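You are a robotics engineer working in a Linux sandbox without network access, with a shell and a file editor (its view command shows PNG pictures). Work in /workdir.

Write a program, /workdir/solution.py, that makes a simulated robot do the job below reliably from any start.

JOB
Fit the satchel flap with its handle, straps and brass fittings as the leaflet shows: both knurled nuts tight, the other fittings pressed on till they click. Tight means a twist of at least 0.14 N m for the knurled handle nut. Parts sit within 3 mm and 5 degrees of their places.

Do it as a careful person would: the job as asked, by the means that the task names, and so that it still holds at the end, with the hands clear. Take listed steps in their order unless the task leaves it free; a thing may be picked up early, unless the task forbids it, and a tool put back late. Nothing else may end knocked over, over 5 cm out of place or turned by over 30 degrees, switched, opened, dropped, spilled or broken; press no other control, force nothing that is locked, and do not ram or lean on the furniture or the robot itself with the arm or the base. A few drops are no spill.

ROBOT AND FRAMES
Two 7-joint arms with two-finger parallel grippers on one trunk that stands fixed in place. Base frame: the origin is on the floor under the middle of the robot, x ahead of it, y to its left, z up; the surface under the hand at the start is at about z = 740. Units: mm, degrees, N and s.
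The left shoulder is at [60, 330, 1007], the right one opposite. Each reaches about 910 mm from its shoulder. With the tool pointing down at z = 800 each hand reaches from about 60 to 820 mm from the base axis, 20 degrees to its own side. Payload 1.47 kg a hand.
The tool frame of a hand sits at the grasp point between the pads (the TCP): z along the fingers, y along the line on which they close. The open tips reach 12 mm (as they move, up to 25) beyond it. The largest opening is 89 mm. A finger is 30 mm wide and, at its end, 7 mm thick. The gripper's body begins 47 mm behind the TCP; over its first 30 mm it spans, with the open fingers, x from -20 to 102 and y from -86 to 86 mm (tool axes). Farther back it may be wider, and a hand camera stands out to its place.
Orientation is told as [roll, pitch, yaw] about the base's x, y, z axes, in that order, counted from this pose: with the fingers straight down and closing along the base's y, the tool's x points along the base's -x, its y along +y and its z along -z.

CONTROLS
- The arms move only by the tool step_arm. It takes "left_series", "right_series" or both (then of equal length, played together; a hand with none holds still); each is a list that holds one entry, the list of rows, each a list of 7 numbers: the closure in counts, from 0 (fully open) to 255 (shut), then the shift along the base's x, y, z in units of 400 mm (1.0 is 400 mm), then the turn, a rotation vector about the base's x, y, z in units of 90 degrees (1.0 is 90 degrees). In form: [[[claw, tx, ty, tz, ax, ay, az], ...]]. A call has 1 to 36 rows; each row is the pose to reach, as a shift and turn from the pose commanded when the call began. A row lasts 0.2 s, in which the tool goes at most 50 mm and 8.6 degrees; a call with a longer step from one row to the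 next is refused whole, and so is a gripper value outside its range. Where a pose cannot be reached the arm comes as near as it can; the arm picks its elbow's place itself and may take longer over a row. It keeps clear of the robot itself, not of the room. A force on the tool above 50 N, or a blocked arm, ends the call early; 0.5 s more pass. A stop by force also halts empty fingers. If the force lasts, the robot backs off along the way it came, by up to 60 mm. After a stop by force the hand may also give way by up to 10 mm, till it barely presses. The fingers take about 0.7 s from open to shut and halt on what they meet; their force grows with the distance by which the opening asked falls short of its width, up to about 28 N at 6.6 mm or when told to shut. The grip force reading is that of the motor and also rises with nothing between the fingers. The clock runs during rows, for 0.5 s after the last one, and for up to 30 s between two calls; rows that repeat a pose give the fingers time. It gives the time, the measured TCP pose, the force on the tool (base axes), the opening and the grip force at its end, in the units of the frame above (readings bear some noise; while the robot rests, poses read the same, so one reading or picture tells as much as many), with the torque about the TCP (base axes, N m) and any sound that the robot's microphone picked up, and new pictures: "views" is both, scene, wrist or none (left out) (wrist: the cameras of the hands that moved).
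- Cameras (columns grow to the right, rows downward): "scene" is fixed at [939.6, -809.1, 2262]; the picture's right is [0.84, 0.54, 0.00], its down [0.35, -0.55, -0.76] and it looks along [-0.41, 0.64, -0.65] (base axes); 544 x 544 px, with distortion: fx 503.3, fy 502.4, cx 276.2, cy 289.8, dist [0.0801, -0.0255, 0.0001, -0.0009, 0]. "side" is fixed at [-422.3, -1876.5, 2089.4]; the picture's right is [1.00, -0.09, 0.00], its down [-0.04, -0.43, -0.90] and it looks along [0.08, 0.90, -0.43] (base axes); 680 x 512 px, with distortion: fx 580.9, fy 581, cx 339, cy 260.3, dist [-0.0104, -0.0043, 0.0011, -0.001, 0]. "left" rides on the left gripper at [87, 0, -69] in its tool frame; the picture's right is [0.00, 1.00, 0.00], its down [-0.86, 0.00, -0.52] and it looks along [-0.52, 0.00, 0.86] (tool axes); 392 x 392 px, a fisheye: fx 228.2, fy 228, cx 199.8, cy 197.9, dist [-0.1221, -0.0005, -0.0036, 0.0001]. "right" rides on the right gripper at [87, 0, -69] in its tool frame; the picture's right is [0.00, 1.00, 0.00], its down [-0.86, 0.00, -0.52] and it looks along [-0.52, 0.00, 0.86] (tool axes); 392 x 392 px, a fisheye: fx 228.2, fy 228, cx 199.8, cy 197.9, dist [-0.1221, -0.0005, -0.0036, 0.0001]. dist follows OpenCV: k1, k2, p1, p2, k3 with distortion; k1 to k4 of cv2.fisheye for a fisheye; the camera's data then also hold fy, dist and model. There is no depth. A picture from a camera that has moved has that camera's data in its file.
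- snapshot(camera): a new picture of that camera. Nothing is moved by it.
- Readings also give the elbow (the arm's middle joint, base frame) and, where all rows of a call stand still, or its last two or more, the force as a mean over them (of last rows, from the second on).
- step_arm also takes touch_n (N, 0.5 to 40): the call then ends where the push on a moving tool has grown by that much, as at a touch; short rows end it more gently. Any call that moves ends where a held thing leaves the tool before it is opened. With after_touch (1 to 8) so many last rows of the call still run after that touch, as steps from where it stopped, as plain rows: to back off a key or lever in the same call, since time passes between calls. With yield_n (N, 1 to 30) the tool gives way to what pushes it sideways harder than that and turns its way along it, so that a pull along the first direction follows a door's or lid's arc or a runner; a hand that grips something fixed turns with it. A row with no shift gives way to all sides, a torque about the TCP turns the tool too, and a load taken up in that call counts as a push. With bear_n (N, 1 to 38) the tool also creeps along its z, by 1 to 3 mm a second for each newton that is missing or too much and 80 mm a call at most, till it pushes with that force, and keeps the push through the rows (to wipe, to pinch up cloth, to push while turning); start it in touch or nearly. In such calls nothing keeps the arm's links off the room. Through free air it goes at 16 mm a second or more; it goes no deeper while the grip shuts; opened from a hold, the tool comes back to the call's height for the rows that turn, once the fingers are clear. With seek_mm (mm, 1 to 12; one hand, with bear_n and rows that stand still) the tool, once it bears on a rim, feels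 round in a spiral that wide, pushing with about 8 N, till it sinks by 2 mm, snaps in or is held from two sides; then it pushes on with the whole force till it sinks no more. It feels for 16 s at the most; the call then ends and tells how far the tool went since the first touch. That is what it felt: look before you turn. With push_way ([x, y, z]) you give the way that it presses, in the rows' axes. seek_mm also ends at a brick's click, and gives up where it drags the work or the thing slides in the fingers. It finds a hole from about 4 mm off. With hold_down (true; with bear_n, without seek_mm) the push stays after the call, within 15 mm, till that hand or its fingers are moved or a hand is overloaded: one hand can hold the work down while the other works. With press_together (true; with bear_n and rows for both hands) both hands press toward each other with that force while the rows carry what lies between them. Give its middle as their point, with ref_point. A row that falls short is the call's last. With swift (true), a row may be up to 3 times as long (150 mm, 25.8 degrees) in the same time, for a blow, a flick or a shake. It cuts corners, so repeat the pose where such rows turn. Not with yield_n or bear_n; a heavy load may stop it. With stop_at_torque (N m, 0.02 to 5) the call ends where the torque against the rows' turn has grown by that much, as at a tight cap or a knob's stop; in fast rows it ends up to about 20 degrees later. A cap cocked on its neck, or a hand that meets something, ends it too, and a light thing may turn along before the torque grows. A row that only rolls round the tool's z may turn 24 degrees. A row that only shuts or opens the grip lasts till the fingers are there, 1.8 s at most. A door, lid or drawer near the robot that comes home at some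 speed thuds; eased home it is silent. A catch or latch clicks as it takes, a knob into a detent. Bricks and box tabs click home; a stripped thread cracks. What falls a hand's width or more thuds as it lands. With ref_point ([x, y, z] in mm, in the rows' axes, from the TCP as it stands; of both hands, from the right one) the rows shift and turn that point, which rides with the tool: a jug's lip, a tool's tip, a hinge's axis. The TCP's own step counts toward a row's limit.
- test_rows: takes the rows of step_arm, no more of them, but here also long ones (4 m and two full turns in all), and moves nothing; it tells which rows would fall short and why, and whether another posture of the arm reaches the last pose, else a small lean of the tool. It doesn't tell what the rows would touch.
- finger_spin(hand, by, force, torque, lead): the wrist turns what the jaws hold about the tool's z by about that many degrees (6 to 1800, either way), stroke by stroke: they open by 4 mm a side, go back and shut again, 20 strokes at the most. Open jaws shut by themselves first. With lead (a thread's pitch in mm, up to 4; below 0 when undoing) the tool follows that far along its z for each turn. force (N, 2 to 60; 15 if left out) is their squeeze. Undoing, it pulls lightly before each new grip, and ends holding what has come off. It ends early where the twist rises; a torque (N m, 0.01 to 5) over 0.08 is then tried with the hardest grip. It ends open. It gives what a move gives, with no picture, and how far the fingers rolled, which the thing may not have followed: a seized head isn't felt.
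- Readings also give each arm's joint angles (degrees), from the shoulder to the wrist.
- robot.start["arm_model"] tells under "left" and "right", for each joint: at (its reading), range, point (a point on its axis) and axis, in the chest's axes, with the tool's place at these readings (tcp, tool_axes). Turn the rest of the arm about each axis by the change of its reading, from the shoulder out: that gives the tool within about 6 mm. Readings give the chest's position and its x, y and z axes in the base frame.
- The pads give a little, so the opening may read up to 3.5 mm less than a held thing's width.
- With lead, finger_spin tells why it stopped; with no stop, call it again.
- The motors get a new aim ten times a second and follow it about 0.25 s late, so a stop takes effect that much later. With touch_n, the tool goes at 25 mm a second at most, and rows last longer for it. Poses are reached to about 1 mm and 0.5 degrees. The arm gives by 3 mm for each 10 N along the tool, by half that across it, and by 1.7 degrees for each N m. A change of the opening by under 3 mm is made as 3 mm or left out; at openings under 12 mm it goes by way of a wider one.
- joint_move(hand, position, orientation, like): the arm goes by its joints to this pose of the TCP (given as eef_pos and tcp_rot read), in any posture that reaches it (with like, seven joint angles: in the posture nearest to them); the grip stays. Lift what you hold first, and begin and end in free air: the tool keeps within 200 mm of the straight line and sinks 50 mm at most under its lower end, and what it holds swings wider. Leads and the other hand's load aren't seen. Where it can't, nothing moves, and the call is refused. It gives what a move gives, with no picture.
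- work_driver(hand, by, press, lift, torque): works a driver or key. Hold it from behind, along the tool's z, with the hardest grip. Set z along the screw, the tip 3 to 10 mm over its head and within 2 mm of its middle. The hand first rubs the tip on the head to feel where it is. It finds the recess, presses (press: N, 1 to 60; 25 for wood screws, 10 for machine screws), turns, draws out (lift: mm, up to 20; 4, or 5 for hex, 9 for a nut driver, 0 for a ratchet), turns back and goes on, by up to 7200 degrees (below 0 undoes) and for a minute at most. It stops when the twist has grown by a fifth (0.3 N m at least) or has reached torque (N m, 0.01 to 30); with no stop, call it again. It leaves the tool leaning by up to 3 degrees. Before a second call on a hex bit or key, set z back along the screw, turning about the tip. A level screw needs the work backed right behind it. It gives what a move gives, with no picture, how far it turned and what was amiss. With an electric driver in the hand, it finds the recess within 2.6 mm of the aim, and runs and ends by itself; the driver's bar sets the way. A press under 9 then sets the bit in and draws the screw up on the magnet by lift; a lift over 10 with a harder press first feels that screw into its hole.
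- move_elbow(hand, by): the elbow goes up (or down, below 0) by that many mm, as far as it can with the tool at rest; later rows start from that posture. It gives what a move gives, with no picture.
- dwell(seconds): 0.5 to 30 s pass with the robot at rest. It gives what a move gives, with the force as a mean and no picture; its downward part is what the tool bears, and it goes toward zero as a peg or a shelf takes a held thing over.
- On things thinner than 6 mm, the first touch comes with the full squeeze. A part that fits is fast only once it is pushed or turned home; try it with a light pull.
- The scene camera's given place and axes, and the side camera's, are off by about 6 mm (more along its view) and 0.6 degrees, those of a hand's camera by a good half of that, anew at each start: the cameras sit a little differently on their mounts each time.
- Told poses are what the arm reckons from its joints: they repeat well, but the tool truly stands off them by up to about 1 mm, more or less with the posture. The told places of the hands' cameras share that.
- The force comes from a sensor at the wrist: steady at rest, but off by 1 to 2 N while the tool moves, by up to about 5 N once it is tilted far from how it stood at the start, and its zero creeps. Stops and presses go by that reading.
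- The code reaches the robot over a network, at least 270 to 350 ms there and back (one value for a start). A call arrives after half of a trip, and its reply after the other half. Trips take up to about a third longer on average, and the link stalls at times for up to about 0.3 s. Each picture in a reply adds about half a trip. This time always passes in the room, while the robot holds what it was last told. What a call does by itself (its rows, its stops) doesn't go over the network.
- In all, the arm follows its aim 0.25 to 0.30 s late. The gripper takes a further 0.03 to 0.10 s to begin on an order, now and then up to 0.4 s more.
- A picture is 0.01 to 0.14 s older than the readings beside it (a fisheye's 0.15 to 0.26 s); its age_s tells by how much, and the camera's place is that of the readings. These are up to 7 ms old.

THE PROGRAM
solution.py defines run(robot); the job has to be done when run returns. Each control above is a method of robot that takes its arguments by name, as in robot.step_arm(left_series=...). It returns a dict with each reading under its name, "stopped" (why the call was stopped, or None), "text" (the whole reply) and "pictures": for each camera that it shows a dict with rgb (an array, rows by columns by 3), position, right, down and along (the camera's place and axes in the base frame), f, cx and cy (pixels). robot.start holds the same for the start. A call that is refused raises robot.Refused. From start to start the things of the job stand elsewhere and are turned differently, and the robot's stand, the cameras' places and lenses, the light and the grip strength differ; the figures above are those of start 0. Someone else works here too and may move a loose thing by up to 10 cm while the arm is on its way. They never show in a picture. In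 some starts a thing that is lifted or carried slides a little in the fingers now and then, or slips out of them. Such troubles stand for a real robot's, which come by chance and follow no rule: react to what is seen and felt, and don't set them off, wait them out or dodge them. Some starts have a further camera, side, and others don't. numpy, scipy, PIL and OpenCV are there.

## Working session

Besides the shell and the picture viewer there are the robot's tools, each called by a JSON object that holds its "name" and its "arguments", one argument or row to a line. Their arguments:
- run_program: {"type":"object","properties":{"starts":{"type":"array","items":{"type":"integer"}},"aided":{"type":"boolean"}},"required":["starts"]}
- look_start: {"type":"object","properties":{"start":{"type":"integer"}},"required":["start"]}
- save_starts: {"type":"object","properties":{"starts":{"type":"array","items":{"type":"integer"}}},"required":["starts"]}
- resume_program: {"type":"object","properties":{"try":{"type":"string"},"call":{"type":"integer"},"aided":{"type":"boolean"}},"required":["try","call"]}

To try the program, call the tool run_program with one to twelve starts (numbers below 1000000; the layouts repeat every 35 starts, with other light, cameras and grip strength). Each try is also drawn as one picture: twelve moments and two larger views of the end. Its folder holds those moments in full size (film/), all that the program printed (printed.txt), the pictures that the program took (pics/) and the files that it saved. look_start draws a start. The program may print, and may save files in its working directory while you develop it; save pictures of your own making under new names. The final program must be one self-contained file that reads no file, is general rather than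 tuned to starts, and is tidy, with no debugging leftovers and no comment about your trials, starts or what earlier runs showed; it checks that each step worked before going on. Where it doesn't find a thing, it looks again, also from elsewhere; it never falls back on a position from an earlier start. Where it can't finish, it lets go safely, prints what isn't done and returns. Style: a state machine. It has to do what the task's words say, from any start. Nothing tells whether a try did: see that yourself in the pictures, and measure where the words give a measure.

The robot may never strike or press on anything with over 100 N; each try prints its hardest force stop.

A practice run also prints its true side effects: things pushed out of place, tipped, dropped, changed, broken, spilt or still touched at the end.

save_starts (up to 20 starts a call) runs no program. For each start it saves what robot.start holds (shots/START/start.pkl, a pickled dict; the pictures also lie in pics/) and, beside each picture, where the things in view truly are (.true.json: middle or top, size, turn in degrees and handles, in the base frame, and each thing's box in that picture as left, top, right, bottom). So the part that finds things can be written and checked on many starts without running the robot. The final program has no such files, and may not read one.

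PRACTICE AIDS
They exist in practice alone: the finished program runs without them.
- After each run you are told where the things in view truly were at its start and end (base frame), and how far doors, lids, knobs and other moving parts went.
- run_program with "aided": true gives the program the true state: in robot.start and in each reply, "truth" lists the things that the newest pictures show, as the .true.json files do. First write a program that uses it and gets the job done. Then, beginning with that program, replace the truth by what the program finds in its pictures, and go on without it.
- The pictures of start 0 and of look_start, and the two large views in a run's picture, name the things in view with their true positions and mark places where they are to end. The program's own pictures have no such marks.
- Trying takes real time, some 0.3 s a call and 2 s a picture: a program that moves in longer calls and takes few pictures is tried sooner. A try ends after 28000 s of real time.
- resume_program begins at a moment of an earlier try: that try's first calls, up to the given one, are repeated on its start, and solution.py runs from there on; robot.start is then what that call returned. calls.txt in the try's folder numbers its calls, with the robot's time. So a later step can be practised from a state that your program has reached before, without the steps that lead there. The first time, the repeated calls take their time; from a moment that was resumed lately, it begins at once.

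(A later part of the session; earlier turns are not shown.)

```bash
cd /workdir; cat dev/p0_head.py dev/p1_shapes.py dev/p2_view.py
```

```text
"""Fits the satchel flap with its handle, straps and brass fittings, in the leaflet's order.

Lengths are in mm and angles in degrees. A pose is (x, y, z, yaw) of a part's underside middle.
A stance is (x, y, z, facing, pitch, roll) of a tool: its camera stands out toward facing, pitch
leans the fingers that way, about the line on which they close, and roll leans them to the left of it.
"""
import copy
import enum
import functools
import itertools
import re
from collections import namedtuple

import cv2
import numpy as np
from scipy.ndimage import maximum_filter1d, median_filter
from scipy.optimize import least_squares
from scipy.spatial import ConvexHull
from scipy.spatial.transform import Rotation

UP = np.array([0.0, 0.0, 1.0])
TABLE = 740.0
NEVER = 1e6     # the cost of what cannot be done
CAMERA_IN_TOOL = np.array([86.8, 0.0, -69.5])


class Trouble(Exception):
    """A step did not go as it was meant to."""


def unit(v):
    v = np.asarray(v, float)
    return v / (np.linalg.norm(v, axis=-1, keepdims=True) + 1e-12)


def wrap(angle, period=360.0):
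    return (angle + period / 2) % period - period / 2


def heading(yaw):
    yaw = np.radians(yaw)
    return np.stack([np.cos(yaw), np.sin(yaw), 0 * yaw], -1)


def bearing(v):
    return np.degrees(np.arctan2(v[..., 1], v[..., 0]))


def apart(a, b):
    """Distance in the table's plane."""
    return np.linalg.norm(np.asarray(a, float)[..., :2] - np.asarray(b, float)[..., :2], axis=-1)


def turn(rotvec):
    return Rotation.from_rotvec(rotvec, degrees=True).as_matrix()


def rotvec_of(matrix):
    return Rotation.from_matrix(matrix).as_rotvec(degrees=True)


def carry(poses, points):
    """Points of a part's own frame in the base frame, for one pose or an array of poses."""
    poses, points = np.asarray(poses, float), np.asarray(points, float)
    poses = poses.reshape(poses.shape[:-1] + (1,) * (points.ndim - 1) + (4,))
    c, s = np.cos(np.radians(poses[..., 3])), np.sin(np.radians(poses[..., 3]))
    x, y, z = points[..., 0], points[..., 1], points[..., 2]
    return np.stack([poses[..., 0] + c * x - s * y, poses[..., 1] + s * x + c * y, poses[..., 2] + z], -1)


def local(pose, points):
    """Points of the base frame in a part's own frame."""
    pose = np.asarray(pose, float)
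    offset, way = np.asarray(points, float) - pose[..., :3], heading(pose[..., 3])
    return np.stack([(offset * way).sum(-1), (offset * np.cross(UP, way)).sum(-1), offset[..., 2]], -1)


def compose(pose, inner):
    return np.append(carry(pose, inner[:3]), pose[3] + inner[3])


def relative(pose, outer):
    return np.append(local(pose[:4], outer[:3]), outer[3] - pose[3])


def tool_axes(stances):
    """The tool's x, y and z axes, as columns."""
    stances = np.asarray(stances, float)
    ahead, pitch, roll = heading(stances[..., 3]), np.radians(stances[..., 4:5]), np.radians(stances[..., 5:6])
    up = UP * np.cos(roll) + np.cross(ahead, UP) * np.sin(roll)
    x, z = ahead * np.cos(pitch) + up * np.sin(pitch), ahead * np.sin(pitch) - up * np.cos(pitch)
    return np.stack([x, np.cross(z, x), z], -1)


def stance_for(point, in_tool, *angles):
    """The stances that bring a point of the tool to points of the room."""
    stances = np.stack(np.broadcast_arrays(*np.moveaxis(point, -1, 0)[:3], *angles), -1).astype(float)
    stances[..., :3] -= tool_axes(stances) @ in_tool
    return stances


def drawn_back(stances, by):
    stances = np.array(stances, float)
    stances[..., :3] -= by * tool_axes(stances)[..., 2]
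    return stances


def raised(stance, by):
    return stance + np.asarray(by)[..., None] * (np.arange(np.shape(stance)[-1]) == 2)


# ---------------------------------------------------------------- the things of the job

def oval(a, b, x=0.0, y=0.0):
    t = np.linspace(0, 2 * np.pi, 48, endpoint=False)
    return np.stack([x + a * np.cos(t), y + b * np.sin(t)], 1)


def slab(x0, x1, half, radii=0.5):
    """Outline of a rectangle with rounded corners, anticlockwise from its +x, +y corner."""
    corners = zip((x1, x0, x0, x1), (half, half, -half, -half), np.broadcast_to(radii, 4))
    points = []
    for k, (x, y, r) in enumerate(corners):
        t = np.radians(np.linspace(0, 90, 13) + 90 * k)
        centre = np.array([x - r * (1 if k in (0, 3) else -1), y - r * np.sign(y)])
        points.append(centre + r * np.stack([np.cos(t), np.sin(t)], 1))
    return np.vstack(points)


def level(outline, z=0.0):
    return np.column_stack([outline, np.full(len(outline), z)])


def along_outline(outline, spacing):
    """Evenly spread points of a closed outline, with their tangents."""
    ring = np.vstack([outline, outline[:1]])
    length = np.r_[0, np.cumsum(np.linalg.norm(np.diff(ring, axis=0), axis=1))]
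    at = np.linspace(0, length[-1], max(12, int(length[-1] / spacing)), endpoint=False)

    def point(s):
        s = s % length[-1]
        return np.stack([np.interp(s, length, ring[:, 0]), np.interp(s, length, ring[:, 1]), 0 * s], 1)
    return point(at), unit(point(at + 0.3) - point(at - 0.3))


def probes_across(outline, low, high, spacing, gap):
    """Pairs of points on either side of a prism's outline: on its top, beside its top, beside its foot."""
    points, tangents = along_outline(outline, spacing)
    out = np.cross(tangents, UP) * gap
    return np.stack([points - out + high * UP, points + out + high * UP, points + out + low * UP], 1)


class Shape:
    """A kind of thing. Its prisms (outline, low, high) and marks (outline, height) give the edges
    that are looked for, its bulk (outline, high) what else stands in the way, its probes where its
    colour ends, its lumps (convex bodies) its silhouette, and sure the score from which a match counts.
    It looks the same again after a turn by period; 0 stands for round. The fingertips take it at
    the pose grip, where it is width wide, or if need be up to span farther along."""

    def __init__(self, name, colour, prisms, marks=(), bulk=(), probes=(), lumps=(), dome=None, period=360, grain=2.0,
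                 hollow=0.0, sure=0.3, grip=(0, 0, 0, 0), width=0.0, span=10.0, upright=None, tip=0):
        self.name, self.colour, self.lumps, self.dome, self.sure = name, colour, lumps, dome, sure
        self.period, self.grain, self.hollow = period, grain, hollow
        self.grip, self.width, self.span = np.array(grip, float), width, span
        self.upright, self.tip = upright or self, tip
        self.sides = np.arange(0, 360, 180 if period else 15.0)
        self.bulk = [(outline, high) for outline, _, high in prisms] + list(bulk)
        self.corners = np.vstack([outline for outline, _ in self.bulk])
        self.height = max(high for _, high in self.bulk)
        self.radius = np.linalg.norm(self.corners, axis=1).max()
        spacing = np.clip(self.radius / 25, 1, 3)
        self.rims = [(*along_outline(outline, spacing), low, high) for outline, low, high in prisms]
        self.marks = [(*along_outline(outline, 0.8), z) for outline, z in marks]
        self.probes = np.vstack(probes or [probes_across(*prism, 4 * spacing, 1.5 * grain - 0.5) for prism in prisms])

    def edges(self, eye):
        """Points and tangents of the edges seen from eye, all in the thing's own frame."""
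        points, tangents = [], []
        for p, t, low, high in self.rims:
            facing = (np.cross(t, UP) * unit(eye - p)).sum(1)
            top, foot = facing > (-0.1 if self.dome else -1), facing > 0.15
            points += [p[top] + high * UP, p[foot] + low * UP]
            tangents += [t[top], t[foot]]
        for p, t, z in self.marks:
            points.append(p + z * UP)
            tangents.append(t)
        if self.dome:
            radius, base, rise = self.dome
            size = np.array([radius, radius, rise])
            sight = unit((eye - base * UP) / size)
            side = unit(np.cross(sight, UP + 1e-3))
            t = np.linspace(0.15, np.pi - 0.15, 16)[:, None]
            back = np.cross(side, sight)
            points.append(base * UP + size * (side * np.cos(t) + back * np.sin(t)))
            tangents.append(unit(size * (back * np.cos(t) - side * np.sin(t))))
        return np.vstack(points), np.vstack(tangents)

    def covers(self, pose, points, margin=0.0):
        """Whether the points lie within the box around the thing, seen from above."""
        inner = local(pose, np.asarray(points)[..., :3])[..., :2]
        return ((inner > self.corners.min(0) - margin) & (inner < self.corners.max(0) + margin)).all(-1)


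def lump(*layers):
    return np.vstack([level(outline, z) for outline, *heights in layers for z in heights])


def tipped(upright, tip, **traits):
    """A part that has tipped about its x: by 90, so that its top points to +y, or by 180."""
    lumps = [points @ turn((tip, 0, 0)) for points in upright.lumps]
    solid = np.vstack(lumps)
    origin = np.r_[(solid.min(0) + solid.max(0))[:2] / 2, solid[:, 2].min()]
    outline = (solid - origin)[ConvexHull(solid[:, :2]).vertices, :2]
    return Shape(upright.name, upright.colour, [(outline, 0, np.ptp(solid[:, 2]))],
                 lumps=[points - origin for points in lumps], upright=upright, tip=tip, **traits)


def holes(places, z):
    return [(oval(2.9, 2.9, x), z) for x in places]


def pegs(places, high):
    return [(oval(2.5, 2.5, side * x, y), high) for x, y in places for side in (-1, 1)]


def on_leaflet(across, up):
    """Points of a leaflet's leaning face, from the middle of its foot; its x leads away from the reader."""
    across, up = np.broadcast_arrays(across, up)
    return np.stack([up * np.cos(np.radians(LEAFLET_SLOPE)), across, up * np.sin(np.radians(LEAFLET_SLOPE))], -1)


def leaflet_probes():
    across, up, half = np.linspace(-195, 195, 14), np.linspace(40, 220, 8), LEAFLET_SIZE[0] / 2
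    pairs = [(on_leaflet(across, 6.0), on_leaflet(across, 0.0) - (7, 0, 0))]
    pairs += [(on_leaflet(side * (half - 5), up), on_leaflet(side * (half + 7), up)) for side in (-1, 1)]
    return [np.stack([inner, outer, outer], 1) for inner, outer in pairs]


LEAFLET_SIZE, LEAFLET_SLOPE = (420, 304), 60
LEAFLET = Shape('leaflet', 'white', [], bulk=[(slab(0, 240, 210), 265)], probes=leaflet_probes(), grain=6, hollow=20)
RACK = Shape('rack', 'wood', [(slab(-50, 50, 34), 0, 14)])
FLAP = Shape('satchel flap', 'red', [(slab(-145, 145, 105, (1, 1, 41, 41)), 0, 5)],
             bulk=pegs([(86, 70)], 25) + pegs([(118, 70)], 22) + pegs([(85, 5), (85, -32)], 16)
             + pegs([(67.5, -72), (102.5, -72), (14, -72), (24, -5)], 9.5),
             grain=8, sure=0.24, grip=(0, -5, 5.8, 90), width=52)
STITCHES, STITCH_HEIGHT = along_outline(slab(-140, 140, 100, (0.5, 0.5, 36, 36)), 4), 5.8
BAR = Shape('handle bar', 'dark', [(slab(-131, 131, 14, 6), 0, 4)], holes((-118, -86, 86, 118), 4),
            period=180, grain=3, sure=0.21, grip=(0, 0, 0.5, 0), width=28, span=90)
STRAP = Shape('pointed strap', 'tan', [(np.array([[78, 11], [-61, 11], [-78, 0], [-61, -11], [78, -11.0]]), 0, 4)],
              holes((27, 64), 4), grain=3, sure=0.28, grip=(12, 0, 0.5, 0), width=22, span=54)
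TAB = Shape('ring tab', 'tan', [(slab(-41, 22, 12, (0.5, 4, 4, 0.5)), 0, 4)], holes((-29, 3), 4),
            bulk=[(slab(14, 41, 16), 9)], grain=3, sure=0.28, grip=(-13, 0, 0.5, 0), width=24, span=21)
HANDLE = Shape('rolled handle', 'tan', [(slab(45, 100, 12, 8), 0, 4), (slab(-100, -45, 12, 8), 0, 4)],
               holes((-86, 86), 4), bulk=[(slab(-58, 58, 7), 22), (slab(-50, 50, 7), 38), (slab(-38, 38, 7), 51)],
               period=180, grain=3, hollow=45, sure=0.28, grip=(0, 0, 34, 0), width=14)
NUT = Shape('knurled handle nut', 'brass', [(oval(9.3, 9.3), 0, 16)], holes((0,), 16),
            lumps=[lump((oval(9.3, 9.3), 0, 16))], period=0, hollow=6, sure=0.36, grip=(0, 0, 4, 0), width=18.6)
CAP = Shape('rivet cap', 'brass', [(oval(7, 7), 0, 6)], bulk=[(oval(5, 5), 9.5)], dome=(7, 6, 3.5),
            lumps=[lump((oval(7, 7), 0, 6), (oval(5.6, 5.6), 8), (oval(2.8, 2.8), 9.2), (oval(0.5, 0.5), 9.5))],
            period=0, sure=0.3, grip=(0, 0, 1.5, 0), width=14)
KEEPER = Shape('strap keeper', 'brass', [(slab(-23, 23, 6, 1.5), 0, 8.5)],
               lumps=[lump((slab(x0, x1, 6), z, 8.5)) for x0, x1, z in ((-23, -12, 0), (-23, 23, 4.7), (12, 23, 0))],
               period=180, sure=0.31, grip=(0, 0, 4.6, 0), width=12, span=24)
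FRAME = Shape('name card frame', 'card', [(slab(-32, 32, 19, 3), 0, 8)], [(slab(-26, 26, 13), 8)],
              probes=[probes_across(slab(-26, 26, 13), 8, 8, 5, 3)],
              period=180, sure=0.35, grip=(0, 0, 2, 0), width=38, span=30)
LOCK = Shape('oval turn lock', 'brass', [(oval(22, 15), 0, 7)], bulk=[(slab(-11, 11, 3), 18)],
             period=180, sure=0.34, grip=(0, 0, 2, 0), width=30)
ARCH = np.array([[-61, -19], [-47, -19], [-39, -2], [-20, 11], [20, 11], [39, -2], [47, -19], [61, -19],
                 [51, 6], [24, 25], [-24, 25], [-51, 6.0]])
TIPPED = (tipped(NUT, 90, period=180, grip=(0, 0, 3, 90), width=18.6),
          tipped(CAP, 90, grip=(0, -1.5, 1.5, 90), width=14),
          tipped(CAP, 180, period=0, grip=(0, 0, 2, 0), width=14),
          tipped(KEEPER, 90, grip=(0, 0, 1.5, 90), width=46),
          tipped(KEEPER, 180, period=180, grip=(0, 0, 1.5, 90), width=46),
          Shape(HANDLE.name, 'tan', [(ARCH, 8, 8)], bulk=[(slab(-100, 100, 4) - (0, 23), 24), (ARCH, 18)],
                grain=3, hollow=20, sure=0.28, grip=(0, 18, 2, 0), width=14, upright=HANDLE, tip=90))
LARGEST_FIRST = (BAR, HANDLE, STRAP, TAB, FRAME, LOCK, KEEPER, NUT, CAP)


def postures(shape):
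    """The ways in which a part may lie."""
    return [shape.upright] + [other for other in TIPPED if other.upright is shape.upright]


LEATHER, RACKED = (BAR, TAB, HANDLE, STRAP), (BAR, TAB, STRAP)

# The leaflet's steps: a part, its pose on the flap, and the gap below which it has gone onto its posts.
Place = namedtuple('Place', 'shape pose entry')
PLACES = ([Place(BAR, (0, 70, 5, 0), 13), Place(TAB, (115, 70, 9, 0), 9.5), Place(TAB, (-115, 70, 9, 180), 9.5),
           Place(HANDLE, (0, 70, 13, 0), 8)]
          + [Place(NUT, (x, 70, 17, 0), 7.5) for x in (86, -86)]
          + [Place(STRAP, (x, -59, 5, 90), 7) for x in (85, -85)]
          + [Place(CAP, (x, 70, 13, 0), 5.5) for x in (118, -118)]
          + [Place(CAP, (x, y, 9, 0), 5.5) for x in (85, -85) for y in (5, -32)]
          + [Place(KEEPER, (x, -72, 5, 0), 2.5) for x in (85, -85)]
          + [Place(FRAME, (0, -5, 5, 0), 2.5), Place(LOCK, (0, -72, 5, 0), 2.5)])


# ---------------------------------------------------------------- pictures

def tip_reach(opening):
    """How far the fingertips stand beyond the TCP."""
    return np.interp(opening, (0, 14, 26, 38, 50, 70, 89), (24.6, 25.0, 24.6, 23.8, 22.2, 18.0, 11.5))


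def box_points(box, spacing):
    counts = [int(np.ceil(abs(b - a) / spacing)) + 1 for a, b in box]
    return np.array(list(itertools.product(*(np.linspace(a, b, n) for (a, b), n in zip(box, counts)))))


def finger_boxes(opening):
    """Boxes, in the tool's axes, around the fingertips, the fingers and their links."""
    tip, half = tip_reach(opening), opening / 2
    return [((-x, x), (side * max(half - inner, 0), side * (half + outer)), z) for side in (-1, 1)
            for x, inner, outer, z in ((15, 0, 7.5, (tip - 14, tip)), (15, 0, 15, (tip - 42, tip - 14)),
                                       (19, 2, 38, (-47, tip - 42)))]


def white_balance(rgb):
    """Gains that make the gripper's white body, at the foot of a hand camera's picture, grey."""
    rows, columns = rgb.shape[:2]
    white = np.median(rgb[int(0.91 * rows):int(0.97 * rows), int(0.38 * columns):int(0.64 * columns)], (0, 1))
    return white.mean() / white


def ramp(value, zero, one):
    return np.clip((value - zero) / (one - zero), 0, 1)


def sample(image, uv, mode=cv2.INTER_LINEAR):
    count = uv.size // 2
    flat = np.zeros((count // 256 + 1, 256, 2), np.float32)
    flat.reshape(-1, 2)[:count] = uv.reshape(-1, 2)
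    values = cv2.remap(image, flat, None, mode)
    return values.reshape((-1,) + image.shape[2:])[:count].reshape(uv.shape[:-1] + image.shape[2:])


class View:
    """One picture of a hand camera."""
    ZOOM = 3

    def __init__(self, picture, arm):
        u, _, v = np.linalg.svd(np.array([picture['right'], picture['down'], picture['along']], float))
        self.told_axes, self.told_eye = u @ v, arm.read('eef_pos') + arm.axes @ CAMERA_IN_TOOL
        self.focus = np.array([picture['f'], picture['fy']], np.float32)
        self.middle = np.array([picture['cx'], picture['cy']], np.float32)
        self.dist = [float(k) for k in picture['dist']]
        self.stance = arm.stance
        self.remount(arm.mount)
        self.rgb = (picture['rgb'] * arm.balance).astype(np.float32)
        self.clear = np.zeros(self.rgb.shape[:2], np.uint8)
        cv2.circle(self.clear, tuple(int(c) for c in self.middle), int(0.87 * self.focus[0]), 1, -1)
        self.clear[int(0.82 * len(self.clear)):] = 0
        for box in finger_boxes(arm.opening):
            self.hide(arm.read('eef_pos') + box_points(box, 10) @ arm.axes.T)
        self.clear = cv2.erode(self.clear, np.ones((3, 3), np.uint8))
        self.colours = colour_maps(self.rgb, self.clear)

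    def remount(self, mount):
        """Applies the camera's offset from its told place: a shift and a turn in its own axes."""
        self.eye = self.told_eye + mount[:3] @ self.told_axes
        self.axes = turn(mount[3:]).T @ self.told_axes

    def project(self, points):
        c = (points - self.eye) @ self.axes.T
        r = np.hypot(c[..., 0], c[..., 1]) + 1e-9
        t = np.minimum(np.arctan2(r, c[..., 2]), 1.4)
        t2, k = t * t, self.dist
        scale = t * (1 + t2 * (k[0] + t2 * (k[1] + t2 * (k[2] + t2 * k[3])))) / r
        return c[..., :2] * scale[..., None] * self.focus + self.middle

    def hide(self, points):
        """Leaves out what lies behind the convex body through these points."""
        cv2.fillConvexPoly(self.clear, cv2.convexHull(self.project(points).round().astype(np.int32)), 0)

    def at(self, image, points):
        return sample(image, self.project(points))

    def sees(self, points):
        return sample(self.clear, self.project(points), cv2.INTER_NEAREST) > 0

    def merit(self, points):
        """How well the picture shows level things at these points."""
        sight = self.eye - points
        return self.sees(points) * np.maximum(unit(sight)[..., 2], 0) ** 3 / np.linalg.norm(sight, axis=-1)

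    def across(self, points, tangents):
        """Pixels of points on a line, and the line's normals in the picture."""
        uv = self.project(points)
        return uv, unit(self.project(points + 0.1 * tangents) - uv)[..., ::-1] * (1, -1)

    def edge_strength(self, uv, normals, blur):
        """How strongly the colour changes across the given directions."""
        left, top = np.clip(uv.min((0, 1)).astype(int) - 9, 0, None)
        right, bottom = uv.max((0, 1)).astype(int) + 10
        tone = cv2.GaussianBlur(np.log(self.rgb[top:bottom, left:right] + 25), (0, 0), blur)
        grey = tone.mean(2, keepdims=True)
        tone = cv2.resize(grey + 1.6 * (tone - grey), None, fx=self.ZOOM, fy=self.ZOOM, interpolation=cv2.INTER_LANCZOS4)
        at, gain = (uv - (left, top) + 0.5) * self.ZOOM - 0.5, self.ZOOM * np.hypot(blur, 0.9) / 8
        slope = sum(sample(cv2.Sobel(tone, -1, 1 - k, k, scale=gain), at) * normals[..., k:k + 1] for k in (0, 1))
        return np.linalg.norm(slope, axis=-1)


def colour_maps(rgb, clear):
    """For each colour, how likely each pixel has it, and a tint that drops by about one where it ends."""
    tone = np.log(cv2.GaussianBlur(rgb, (0, 0), 0.7) + 6)
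    warm, gold = tone[..., 0] - tone[..., 1], tone[..., 1] - tone[..., 2]
    light = tone.mean(2) - np.log(np.median(rgb[clear > 0].mean(1)) + 6)
    grey = ramp(np.hypot(warm, gold), 0.4, 0.25)
    redder_than_wood = warm - np.minimum(0.17 + 0.32 * gold, 0.85 * gold)
    tan = np.min([redder_than_wood, 0.5 * gold - 0.25 * warm, 0.4 * (warm - 0.12)], 0)
    tan = cv2.GaussianBlur(tan, (0, 0), 0.8)
    maps = {'brass': (ramp(gold - warm, 0.3, 0.5) * ramp(gold, 0.4, 0.55), (gold - 0.7 * warm) / 0.3),
            'yellow': (ramp(gold, 0.15, 0.5), gold),
            'tan': (ramp(tan, -0.015, 0.015), tan / 0.05),
            'wood': (ramp(warm, 0.06, 0.12) * ramp(gold, 0.2, 0.3) * ramp(gold - warm, 0.45, 0.35), light),
            'red': (ramp(warm - gold, 0.15, 0.3) * ramp(warm, 0.25, 0.4), (warm - gold) / 0.3),
            'dark': (grey * ramp(light, 0.1, -0.15), -light / 0.3),
            'white': (grey * ramp(light, -0.5, -0.2), tone[..., 2] / 0.4),
            'card': (grey * ramp(light, 0.0, 0.25), -gold / 0.3),
            'mat': (ramp(np.hypot(warm + 0.09, gold + 0.05), 0.22, 0.14), light)}
    return {name: np.dstack(pair).astype(np.float32) for name, pair in maps.items()}
```

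```bash
cd /workdir; cat dev/p3_find.py dev/p5_arm.py
```

```text
# ---------------------------------------------------------------- finding things

def grid(low, high, spacing, z):
    """Points of a level patch; rows go with x, columns with y."""
    x, y = np.meshgrid(*(np.arange(a, b, spacing) for a, b in zip(low[:2], high[:2])), indexing='ij')
    return np.stack([x, y, np.full(x.shape, z)], -1)


def disc(radius):
    return cv2.getStructuringElement(cv2.MORPH_ELLIPSE, (2 * int(radius) + 1,) * 2)


def top_view(views, colour, points):
    """A colour's map at the points, each from the picture that shows it best; zero where none does."""
    merits = [view.merit(points[::4, ::4]) for view in views]
    best = np.argmax([cv2.erode(merit, np.ones((3, 3), np.uint8)) + 0.01 * merit for merit in merits], 0)
    best = best.repeat(4, 0).repeat(4, 1)[:points.shape[0], :points.shape[1]]
    found = np.zeros(best.shape + (2,), np.float32)
    for k, view in enumerate(views):
        some = points[best == k]
        found[best == k] = view.at(view.colours[colour], some) * view.sees(some)[:, None]
    return found


def colour_scores(views, shape, poses, stride=1):
    """For each pose, the share of the shape's outline at which its colour ends."""
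    merits = np.array([view.merit(poses[:, :3]) for view in views]) + 1e-9
    if shape is LEAFLET:
        merits = np.array([local(poses, view.eye)[:, 0] < 40 for view in views]) * merits ** 0.2
    total, weight, shown = np.zeros((3, len(poses)))
    for view, merit in zip(views, merits):
        for some in np.array_split(np.flatnonzero(merit >= 0.6 * merits.max(0)), 1 + len(poses) // 1000):
            inner, beside, foot = np.moveaxis(carry(poses[some], shape.probes[::stride]), 2, 0)
            near = ((beside - inner) * (view.eye - inner)).sum(-1, keepdims=True) > 0
            inner, outer = view.project(inner), view.project(np.where(near, foot, beside))
            seen = sample(view.clear, inner, cv2.INTER_NEAREST) & sample(view.clear, outer, cv2.INTER_NEAREST)
            inner, outer = (sample(view.colours[shape.colour], uv) for uv in (inner, outer))
            fits = seen * inner[..., 0] * np.clip(inner[..., 1] - outer[..., 1], 0, 1)
            total[some] += merit[some] * fits.sum(1)
            weight[some] += merit[some] * seen.sum(1)
            shown[some] = np.maximum(shown[some], seen.mean(1))
    return total / (weight + 1e-12) * ramp(shown, 0.1, 0.5)


def spot(views, shape, low, high, z, most, allowed=None, yaws=None):
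    """Rough poses within a patch at which the shape's colour and outline show, the best first."""
    points = grid(low, high, shape.grain, z)
    likely, tint = cv2.split(top_view(views, shape.colour, points + shape.probes[0, 0, 2] * UP))
    breadth = np.ptp(shape.corners, axis=0).min()
    stands_out = cv2.morphologyEx(tint, cv2.MORPH_TOPHAT, disc((breadth / 2 + 8) / shape.grain)) > 0.4
    seeds = points[cv2.dilate(np.uint8((likely > 0.5) & stands_out), disc(shape.hollow / shape.grain)) > 0]
    if allowed:
        seeds = seeds[allowed(seeds)]
    if yaws is None:
        last = 360 if shape.tip else 180 if shape.period else 1
        yaws = np.arange(0, last, min(np.degrees(1.5 * shape.grain / shape.radius), 10))
    poses = np.hstack([np.repeat(seeds, len(yaws), 0), np.tile(yaws, len(seeds))[:, None]])
    if not len(poses):
        return []
    if len(poses) > 6000:
        poses = poses[np.argsort(-colour_scores(views, shape, poses, 1 + len(shape.probes) // 12))[:6000]]
    scores, found = colour_scores(views, shape, poses), []
    poses, scores = poses[scores > 0.3], scores[scores > 0.3]
    while len(poses) and len(found) < most:
        pose = poses[scores.argmax()]
        alike = shape.covers(pose, poses, shape.grain) | (apart(pose, poses) < 0.3 * shape.radius)
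        top = alike & (scores > 0.95 * scores.max()) & (np.abs(poses[:, 3] - pose[3]) < 12)
        found.append(poses[top].mean(0))
        poses, scores = poses[~alike], scores[~alike]
    return found


def edge_scores(views, shape, poses, blur, centre):
    """For each pose near the centre one, the mean evidence for the shape's edges."""
    total, count = np.zeros(len(poses)), 0
    for view in views:
        points, tangents = shape.edges(local(centre, view.eye))
        shown = view.sees(carry(centre, points))
        points, tangents = points[shown], carry((0, 0, 0, centre[3]), tangents[shown])
        if shown.any():
            _, normals = view.across(carry(centre, points), tangents)
            strength = view.edge_strength(view.project(carry(poses, points)), normals, blur)
            total, count = total + (strength / (strength + 0.25)).sum(1), count + len(points)
    return total / max(count, 10)


def fit_edges(views, shape, pose, reach):
    """The pose within reach (x, y, z, yaw, in its own axes) at which the edges fit best, and their score."""
    pose, score = np.array(pose, float), 0.0
    reach = np.array(reach, float) * (1, 1, 1, shape.period > 0)
    step = np.array([1.0, 1.0, 1.0, np.degrees(1.0 / shape.radius)])
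    for blur, shrink in ((1.2, 1.0), (0.6, 0.4), (0.6, 0.16), (0.6, 0.06)):
        counts = np.ceil(reach / (step * shrink) - 1e-6).astype(int)
        moves = np.array(list(itertools.product(*(range(-n, n + 1) for n in counts)))) * step * shrink
        poses = np.column_stack([carry(pose, moves[:, :3]), pose[3] + moves[:, 3]])
        scores = edge_scores(views, shape, poses, blur, pose)
        pose, score = poses[scores.argmax()], scores.max()
        reach = np.minimum(reach, 1.2 * step * shrink)
    return pose, score


def best_views(views, point):
    merits = np.array([view.merit(point[:3]) for view in views])
    return [views[k] for k in np.argsort(-merits)[:2] if merits[k] >= 0.7 * merits.max()]


def spill(view, shape, pose):
    """The share of a band around a brass part that is brass too, as it is around a piece of something larger."""
    points, tangents, _, high = shape.rims[0]
    band = carry(pose, points + 7 * np.cross(tangents, UP) + high / 2 * UP)
    seen = view.sees(band)
    return (shape.colour == 'brass') * view.at(view.colours['brass'], band)[seen, 0].sum() / max(seen.sum(), 1)


def judge(views, shape, pose):
    """A rough pose made exact, with a score for how well colour and edges agree with it."""
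    views, options = best_views(views, pose), []
    for flip in (0, 180) if shape.period == 360 else (0,):
        middle = (shape.rims[0][0].max(0) + shape.rims[0][0].min(0)) * (flip > 0)
        start = compose(pose, np.append(middle, flip))
        fitted, edges = fit_edges(views, shape, start, (5, 3, 0, np.degrees(3 / shape.radius)))
        colour = colour_scores(views, shape, fitted[None])[0] ** 0.5 * (1 - 1.3 * spill(views[0], shape, fitted))
        options.append((edges * colour, fitted))
    return max(options, key=lambda option: option[0])


def silhouette_scores(view, shape, poses):
    """For poses near each other, of one yaw: how many more brass pixels than others the part would cover."""
    zoom, centre = 3, poses.mean(0)
    origin, half = view.project(centre[:3]), int(zoom * 2 * (shape.radius + 16))
    pixels = origin + grid((-half, -half), (half + 1, half + 1), 1, 0)[..., 1::-1] / zoom
    brass = sample(view.clear * (2 * view.colours['yellow'][..., 0] - 1), pixels)
    silhouette = np.zeros_like(brass)
    for points in shape.lumps:
        outline = (view.project(carry(centre, points)) - origin) * zoom + half
        cv2.fillConvexPoly(silhouette, cv2.convexHull(outline.round().astype(np.int32)), zoom ** -2)
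    return sample(cv2.filter2D(brass, -1, silhouette), (view.project(poses[:, :3]) - origin) * zoom + half)


def fit_posture(views, shape, point):
    """The shape and pose, near a point of a mat, that best explain a brass part's silhouettes."""
    spots, options = grid(point - 12, point + 12, 0.3, TABLE).reshape(-1, 3), []
    for posture in postures(shape):
        for yaw in np.arange(0, posture.period or 1, 5.0):
            poses = np.column_stack([spots, np.full(len(spots), yaw)])
            scores = sum(silhouette_scores(view, posture, poses) for view in views)
            options.append((scores.max(), posture, poses[scores.argmax()]))
    note('  postures', [(s.tip, round(max(o[0] for o in options if o[1] is s))) for s in postures(shape)])
    return max(options, key=lambda option: option[0])[1:]


def stitches_in(view, flap, reach):
    """Which points of the flap's stitch line show within reach of where they are expected, and their pixels."""
    points, tangents = carry(flap, STITCHES[0] + STITCH_HEIGHT * UP), carry((0, 0, 0, flap[3]), STITCHES[1])
    normals, offsets = np.cross(tangents, UP), np.arange(-reach - 2, reach + 2.01, 0.2)
    patch = (points[:, None, None] + offsets[:, None, None] * normals[:, None, None]
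             + np.linspace(-2, 2, 7)[:, None] * tangents[:, None, None])
    profile = view.at(np.log(view.rgb[..., 1] + 10), patch).mean(-1)
    ridge = profile[:, 10:-10] - np.maximum(profile[:, :-20], profile[:, 20:])
    bulge = profile[:, 10:-10] - (profile[:, :-20] + profile[:, 20:]) / 2
    offsets, peak = offsets[10:-10], ridge.argmax(1)[:, None]
    weights = np.clip(bulge - 0.4 * np.take_along_axis(bulge, peak, 1), 0, None) + 1e-9
    weights *= np.abs(offsets - offsets[peak]) < 1.1
    found = points + normals * (weights @ offsets / weights.sum(1))[:, None]
    shown = view.sees(points) & (unit(view.eye - points)[:, 2] > 0.45)
    return shown & (ridge.max(1) > 0.12) & (np.abs(offsets[peak[:, 0]]) < reach - 0.3), view.project(found)


def fit_stitches(views, flap, doubt, mount=None, reaches=(6, 3, 2)):
    """The flap's pose from its stitch line, starting from one that is off by about doubt (x, y, yaw).
    Given a mount, the camera's mount is fitted too. Also tells how many points of the line agree."""
    start = np.r_[flap[:2], flap[3], () if mount is None else mount]
    spread = np.r_[doubt, () if mount is None else (4, 4, 4, 0.4, 0.4, 0.4)]

    def pose_in(guess):
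        return np.r_[guess[:2], TABLE, guess[2]]

    def misses(guess):
        found = []
        for view, (shown, pixels) in zip(views, sightings):
            if mount is not None:
                view.remount(guess[3:])
            uv, normals = view.across(carry(pose_in(guess), STITCHES[0][shown] + STITCH_HEIGHT * UP),
                                      carry((0, 0, 0, guess[2]), STITCHES[1][shown]))
            found.append(((pixels[shown] - uv) * normals).sum(1))
        return np.concatenate(found)

    guess = start
    for reach in reaches:
        sightings = [stitches_in(view, pose_in(guess), reach) for view in views]
        guess = least_squares(lambda g: np.r_[misses(g), 0.5 * (g - start) / spread], guess,
                              loss='soft_l1', f_scale=0.3, x_scale=spread, max_nfev=25).x
        agreeing = int((np.abs(misses(guess)) < 0.6).sum())
    return pose_in(guess), guess[3:], agreeing


# ---------------------------------------------------------------- the arms

class Arm:
    """One arm with its gripper and camera. It keeps track of the pose last commanded."""
    SPAN = 643.0        # greatest distance from the shoulder to the wrist
    SPRING = 0.2        # how far the hand gives outward for each newton that it presses down with
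    SWING = 164.0       # greatest angle between the camera's side and the way out from the shoulder

    def __init__(self, robot, hand):
        self.robot, self.hand, self.reply = robot, hand, robot.start
        self.side = -1 if hand == 'left' else 1
        self.shoulder = np.array(robot.start['chest position']) + (60, -330 * self.side, 0)
        self.hub = np.array([540.0, -200 * self.side, 1030, 15 * self.side, 0, 0])
        self.parking = np.array([520.0, 400, 1030, 9, 0, 0] if hand == 'left' else [330.0, -640, 1060, -49, 0, 0])
        self.closure, self.mount, self.clicks, self.stuck = 0.0, np.zeros(6), 0, False
        self.most_cramp = 80.0      # how much nearer the hand may come than is good for the elbow
        self.balance = white_balance(robot.start['pictures'][hand]['rgb'])
        self.take_stock()

    def read(self, name):
        return np.array(self.reply[f'{self.hand}_{name}'], float)

    @property
    def axes(self):
        return Rotation.from_euler('xyz', self.read('tcp_rot'), degrees=True).as_matrix() * (-1, 1, -1)

    @property
    def stance(self):
        _, y, z = self.axes.T
        ahead = unit(np.cross(UP, y))
        return self.unwound(np.r_[self.read('eef_pos'), bearing(ahead), np.degrees(np.arcsin([z @ ahead, -y[2]]))])

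    @property
    def opening(self):
        return float(self.read('gripper_width'))

    def take_stock(self):
        self.aim, self.aim_axes, self.samples = self.read('eef_pos'), self.axes, 1

    def outward(self, point):
        return bearing(np.asarray(point, float)[..., :3] - self.shoulder)

    def unwound(self, stance):
        """The same stance, its facing counted so that the wrist need not pass its limit."""
        stance = np.array(stance, float)
        stance[..., 3] = self.outward(stance) + wrap(stance[..., 3] - self.outward(stance))
        return stance

    def wrist(self, stances):
        """The wrist's places, counted from the shoulder."""
        return np.asarray(stances)[..., :3] - 247 * tool_axes(stances)[..., 2] - self.shoulder

    def slack(self, stances):
        """By how much the arm could reach farther; below zero where it cannot take the stance."""
        link = self.wrist(stances)
        axial = (link * tool_axes(stances)[..., 2]).sum(-1)
        radial = np.sqrt(np.maximum((link * link).sum(-1) - axial ** 2, 0))
        return self.SPAN - np.hypot(radial - 76, axial)

    def cramp(self, stances):
        """By how much the hand is nearer than where the elbow begins to stick out behind the robot's flank."""
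        link = self.wrist(stances)
        fold = np.interp(-self.side * bearing(link), (-30, 0, 25), (415, 460, 505))
        return np.clip(fold - np.hypot(apart(link, (0, 0)) + 51, link[..., 2] - 293), 0, None)

    def winding(self, stances):
        return np.abs(wrap(stances[..., 3] - self.outward(stances)))

    def bend(self, stances):
        """By what angle the fingers point below the forearm's line. Near zero the wrist swings wildly."""
        link, span = self.wrist(stances), self.SPAN - np.maximum(self.slack(stances), 0)
        dip = 0.21 - np.arcsin(unit(link)[..., 2]) + np.arccos(np.clip((span ** 2 + 30221) / (690 * span), -1, 1))
        below = -heading(bearing(link)) * np.sin(dip)[..., None] - UP * np.cos(dip)[..., None]
        return np.degrees(np.arcsin((tool_axes(stances)[..., 2] * below).sum(-1)))

    def strain(self, stances):
        """How awkward it is for the arm to take the stances from above; NEVER where it cannot."""
        above, bend, winding = drawn_back(stances, 60), self.bend(stances), self.winding(stances)
        slack, cramp = np.minimum(self.slack(stances) - 3, self.slack(above)), self.cramp(above)
        able = (slack > 1) & (cramp < self.most_cramp) & (winding < self.SWING)
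        able &= bend > np.where(np.abs(stances[..., 4:]).max(-1) > 56, 10, -15)
        strain = np.clip(12 - slack, 0, None) + 0.3 * cramp + 1.2 * np.clip(22 - bend, 0, None) + (winding / 80) ** 4
        return np.where(able, strain, NEVER)

    def within_reach(self, stances, spare=1.0, cramp=np.inf):
        """The stances, moved toward the shoulder or away from it as far as it takes to reach them."""
        stances = np.array(stances, float)
        for _ in range(4):
            shift = np.minimum(self.slack(stances) - spare, 0) + np.maximum(self.cramp(stances) - cramp, 0)
            stances[..., :3] += heading(self.outward(stances)) * shift[..., None]
        return stances

    def spread(self, stances, step, swing=8.0):
        """The way through the stances, cut into steps no longer than given."""
        stances, way = self.unwound(stances), []
        for a, b in zip(stances, stances[1:]):
            count = max(np.linalg.norm((b - a)[:3]) / step, np.linalg.norm((b - a)[3:]) / swing, 1)
            way.append(np.linspace(a, b, int(np.ceil(count)) + 1)[1:])
        return np.vstack(way)

    def rows_to(self, stances):
        return np.hstack([stances[:, :3] - self.aim, rotvec_of(tool_axes(stances) @ self.aim_axes.T)])

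    def series(self, rows):
        rows = [[self.closure] + [float(v) for v in np.r_[row[:3] / 400, row[3:] / 90]] for row in rows]
        return {self.hand + '_series': [rows]}

    def send(self, rows, **options):
        """Plays rows of shifts and turns from the commanded pose; tells why they were stopped, if so."""
        self.reply = self.robot.step_arm(**self.series(rows), **options)
        self.aim, self.aim_axes = self.aim + rows[-1][:3], turn(rows[-1][3:]) @ self.aim_axes
        miss = self.read('eef_pos') - self.aim
        if self.reply['stopped'] or 'bear_n' in options or np.linalg.norm(miss) > 4:
            self.take_stock()
        elif np.linalg.norm(self.read('ft_force')) < 2.5 and np.abs(rows[-1]).max() > 1.5:
            self.samples += 1
            self.aim = self.aim + miss / self.samples
            self.aim_axes = turn(rotvec_of(self.axes @ self.aim_axes.T) / self.samples) @ self.aim_axes
        self.clicks += any(line.startswith('heard') and ('snap' in line or 'click' in line)
                           for line in self.reply['text'].splitlines())
        if 'something outside' in (self.reply['stopped'] or ''):
            self.most_cramp, self.stuck = max(min(self.most_cramp, self.cramp(self.stance)) - 30, 10), True
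        if 'left the tool' in (self.reply['stopped'] or ''):
            raise Trouble('the part slipped out of the fingers')
        return self.reply['stopped']

    def follow(self, stances, step=40.0, swing=8.0, rest=0, **options):
        """Goes through the stances; tells why it was stopped on the way, if so."""
        way = self.spread(np.vstack([self.stance, stances]), step, swing)
        way = np.vstack([way] + [way[-1:]] * rest)
        parts = np.array_split(way, int(np.ceil(len(way) / min(170 // swing, 36))))
        for part in parts:
            asked = {name: value for name, value in options.items() if name != 'views' or part is parts[-1]}
            if self.send(self.rows_to(part), **asked):
                break
        return self.reply['stopped']

    def can_follow(self, stances):
        """Asks the robot whether the way through the stances would get to its end."""
        way = stances[np.linspace(0, len(stances) - 1, 12).round().astype(int)]
        rows = self.rows_to(way)
        for before, rotvec in zip(rows[:, 3:], rows[1:, 3:]):
            rotvec -= 360 * unit(rotvec) * (np.linalg.norm(rotvec - before) > 180)
        verdict = self.robot.test_rows(**self.series(rows))['text']
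        note('  TEST', verdict) if 'short' in verdict else 0
        return not re.search(rf'fall short: row [\d, ]*{len(way)} ', verdict)

    def go(self, stances, **options):
        """Goes through the stances, and makes sure that it got there."""
        goal = np.atleast_2d(stances)[-1]
        for way in (stances, goal):
            if self.follow(way, **options):
                raise Trouble(self.reply['stopped'])
            miss = self.stance - self.unwound(goal)
            if np.linalg.norm(miss[:3]) < 2 and np.abs(miss[3:]).max() < 2:
                return
            self.take_stock()
        self.stuck = True
        raise Trouble(f'the {self.hand} arm fell short of its aim')

    def spin(self, angle, per_row, **options):
        """Turns about the fingers, anticlockwise seen from above; tells why it was stopped, if so."""
        angles = np.linspace(0, angle, int(np.ceil(abs(angle) / per_row)) + 1)[1:, None]
        return self.send(np.hstack([np.zeros((len(angles), 3)), -angles * self.aim_axes[:, 2]]), **options)

    def ask_opening(self, width):
        self.closure = float(np.clip(255 * (1 - width / 89), 0, 255))

    def grip(self, width):
        self.ask_opening(width)
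        self.send(np.zeros((1, 6)))

    def bear(self, force, before):
        """Goes from pushing down with one force to another. The arm gives outward under a load,
        so it draws inward by as much."""
        inward = -self.SPRING * (force - before) * heading(self.outward(self.stance))
        self.send(np.tile(np.r_[inward, 0, 0, 0], (5, 1)), bear_n=force, push_way=[0, 0, -1])
        note('  bear', force, self.stance.round(1), self.read('ft_force'), self.clicks)

    def feel_for_hole(self):
        self.send(np.zeros((6, 6)), bear_n=8, seek_mm=4, push_way=[0, 0, -1])

    @property
    def leaning(self):
        """Whether the elbow has wandered from its posture, which leans it away from the robot's flank."""
        way = self.outward(self.stance)
        swivel = -self.side * (self.read('joint angles')[2] + 0.17 * (self.stance[3] - way) + 0.45 * way)
        return not -28 < swivel < 6

    def straighten(self, stance):
        """Goes by the joints to an upright stance in free air, with the elbow above the hand."""
        way = float(self.outward(stance))
        self.reply = self.robot.joint_move(
            hand=self.hand, position=[float(v) for v in stance[:3]], orientation=[0, 0, float(wrap(stance[3] + 180))],
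            like=[self.side * (way - 6), 4, self.side * 6, 102, 0, 74, -self.side * float(wrap(stance[3] - way))])
        self.stuck = False
        self.take_stock()
        if self.reply['stopped']:
            raise Trouble(self.reply['stopped'])

    def view(self):
        """The picture of the last reply, or a new one."""
        if self.hand not in self.reply.get('pictures', {}):
            self.reply = {**self.reply, **self.robot.snapshot(camera=self.hand)}
        return View(self.reply['pictures'][self.hand], self)
```

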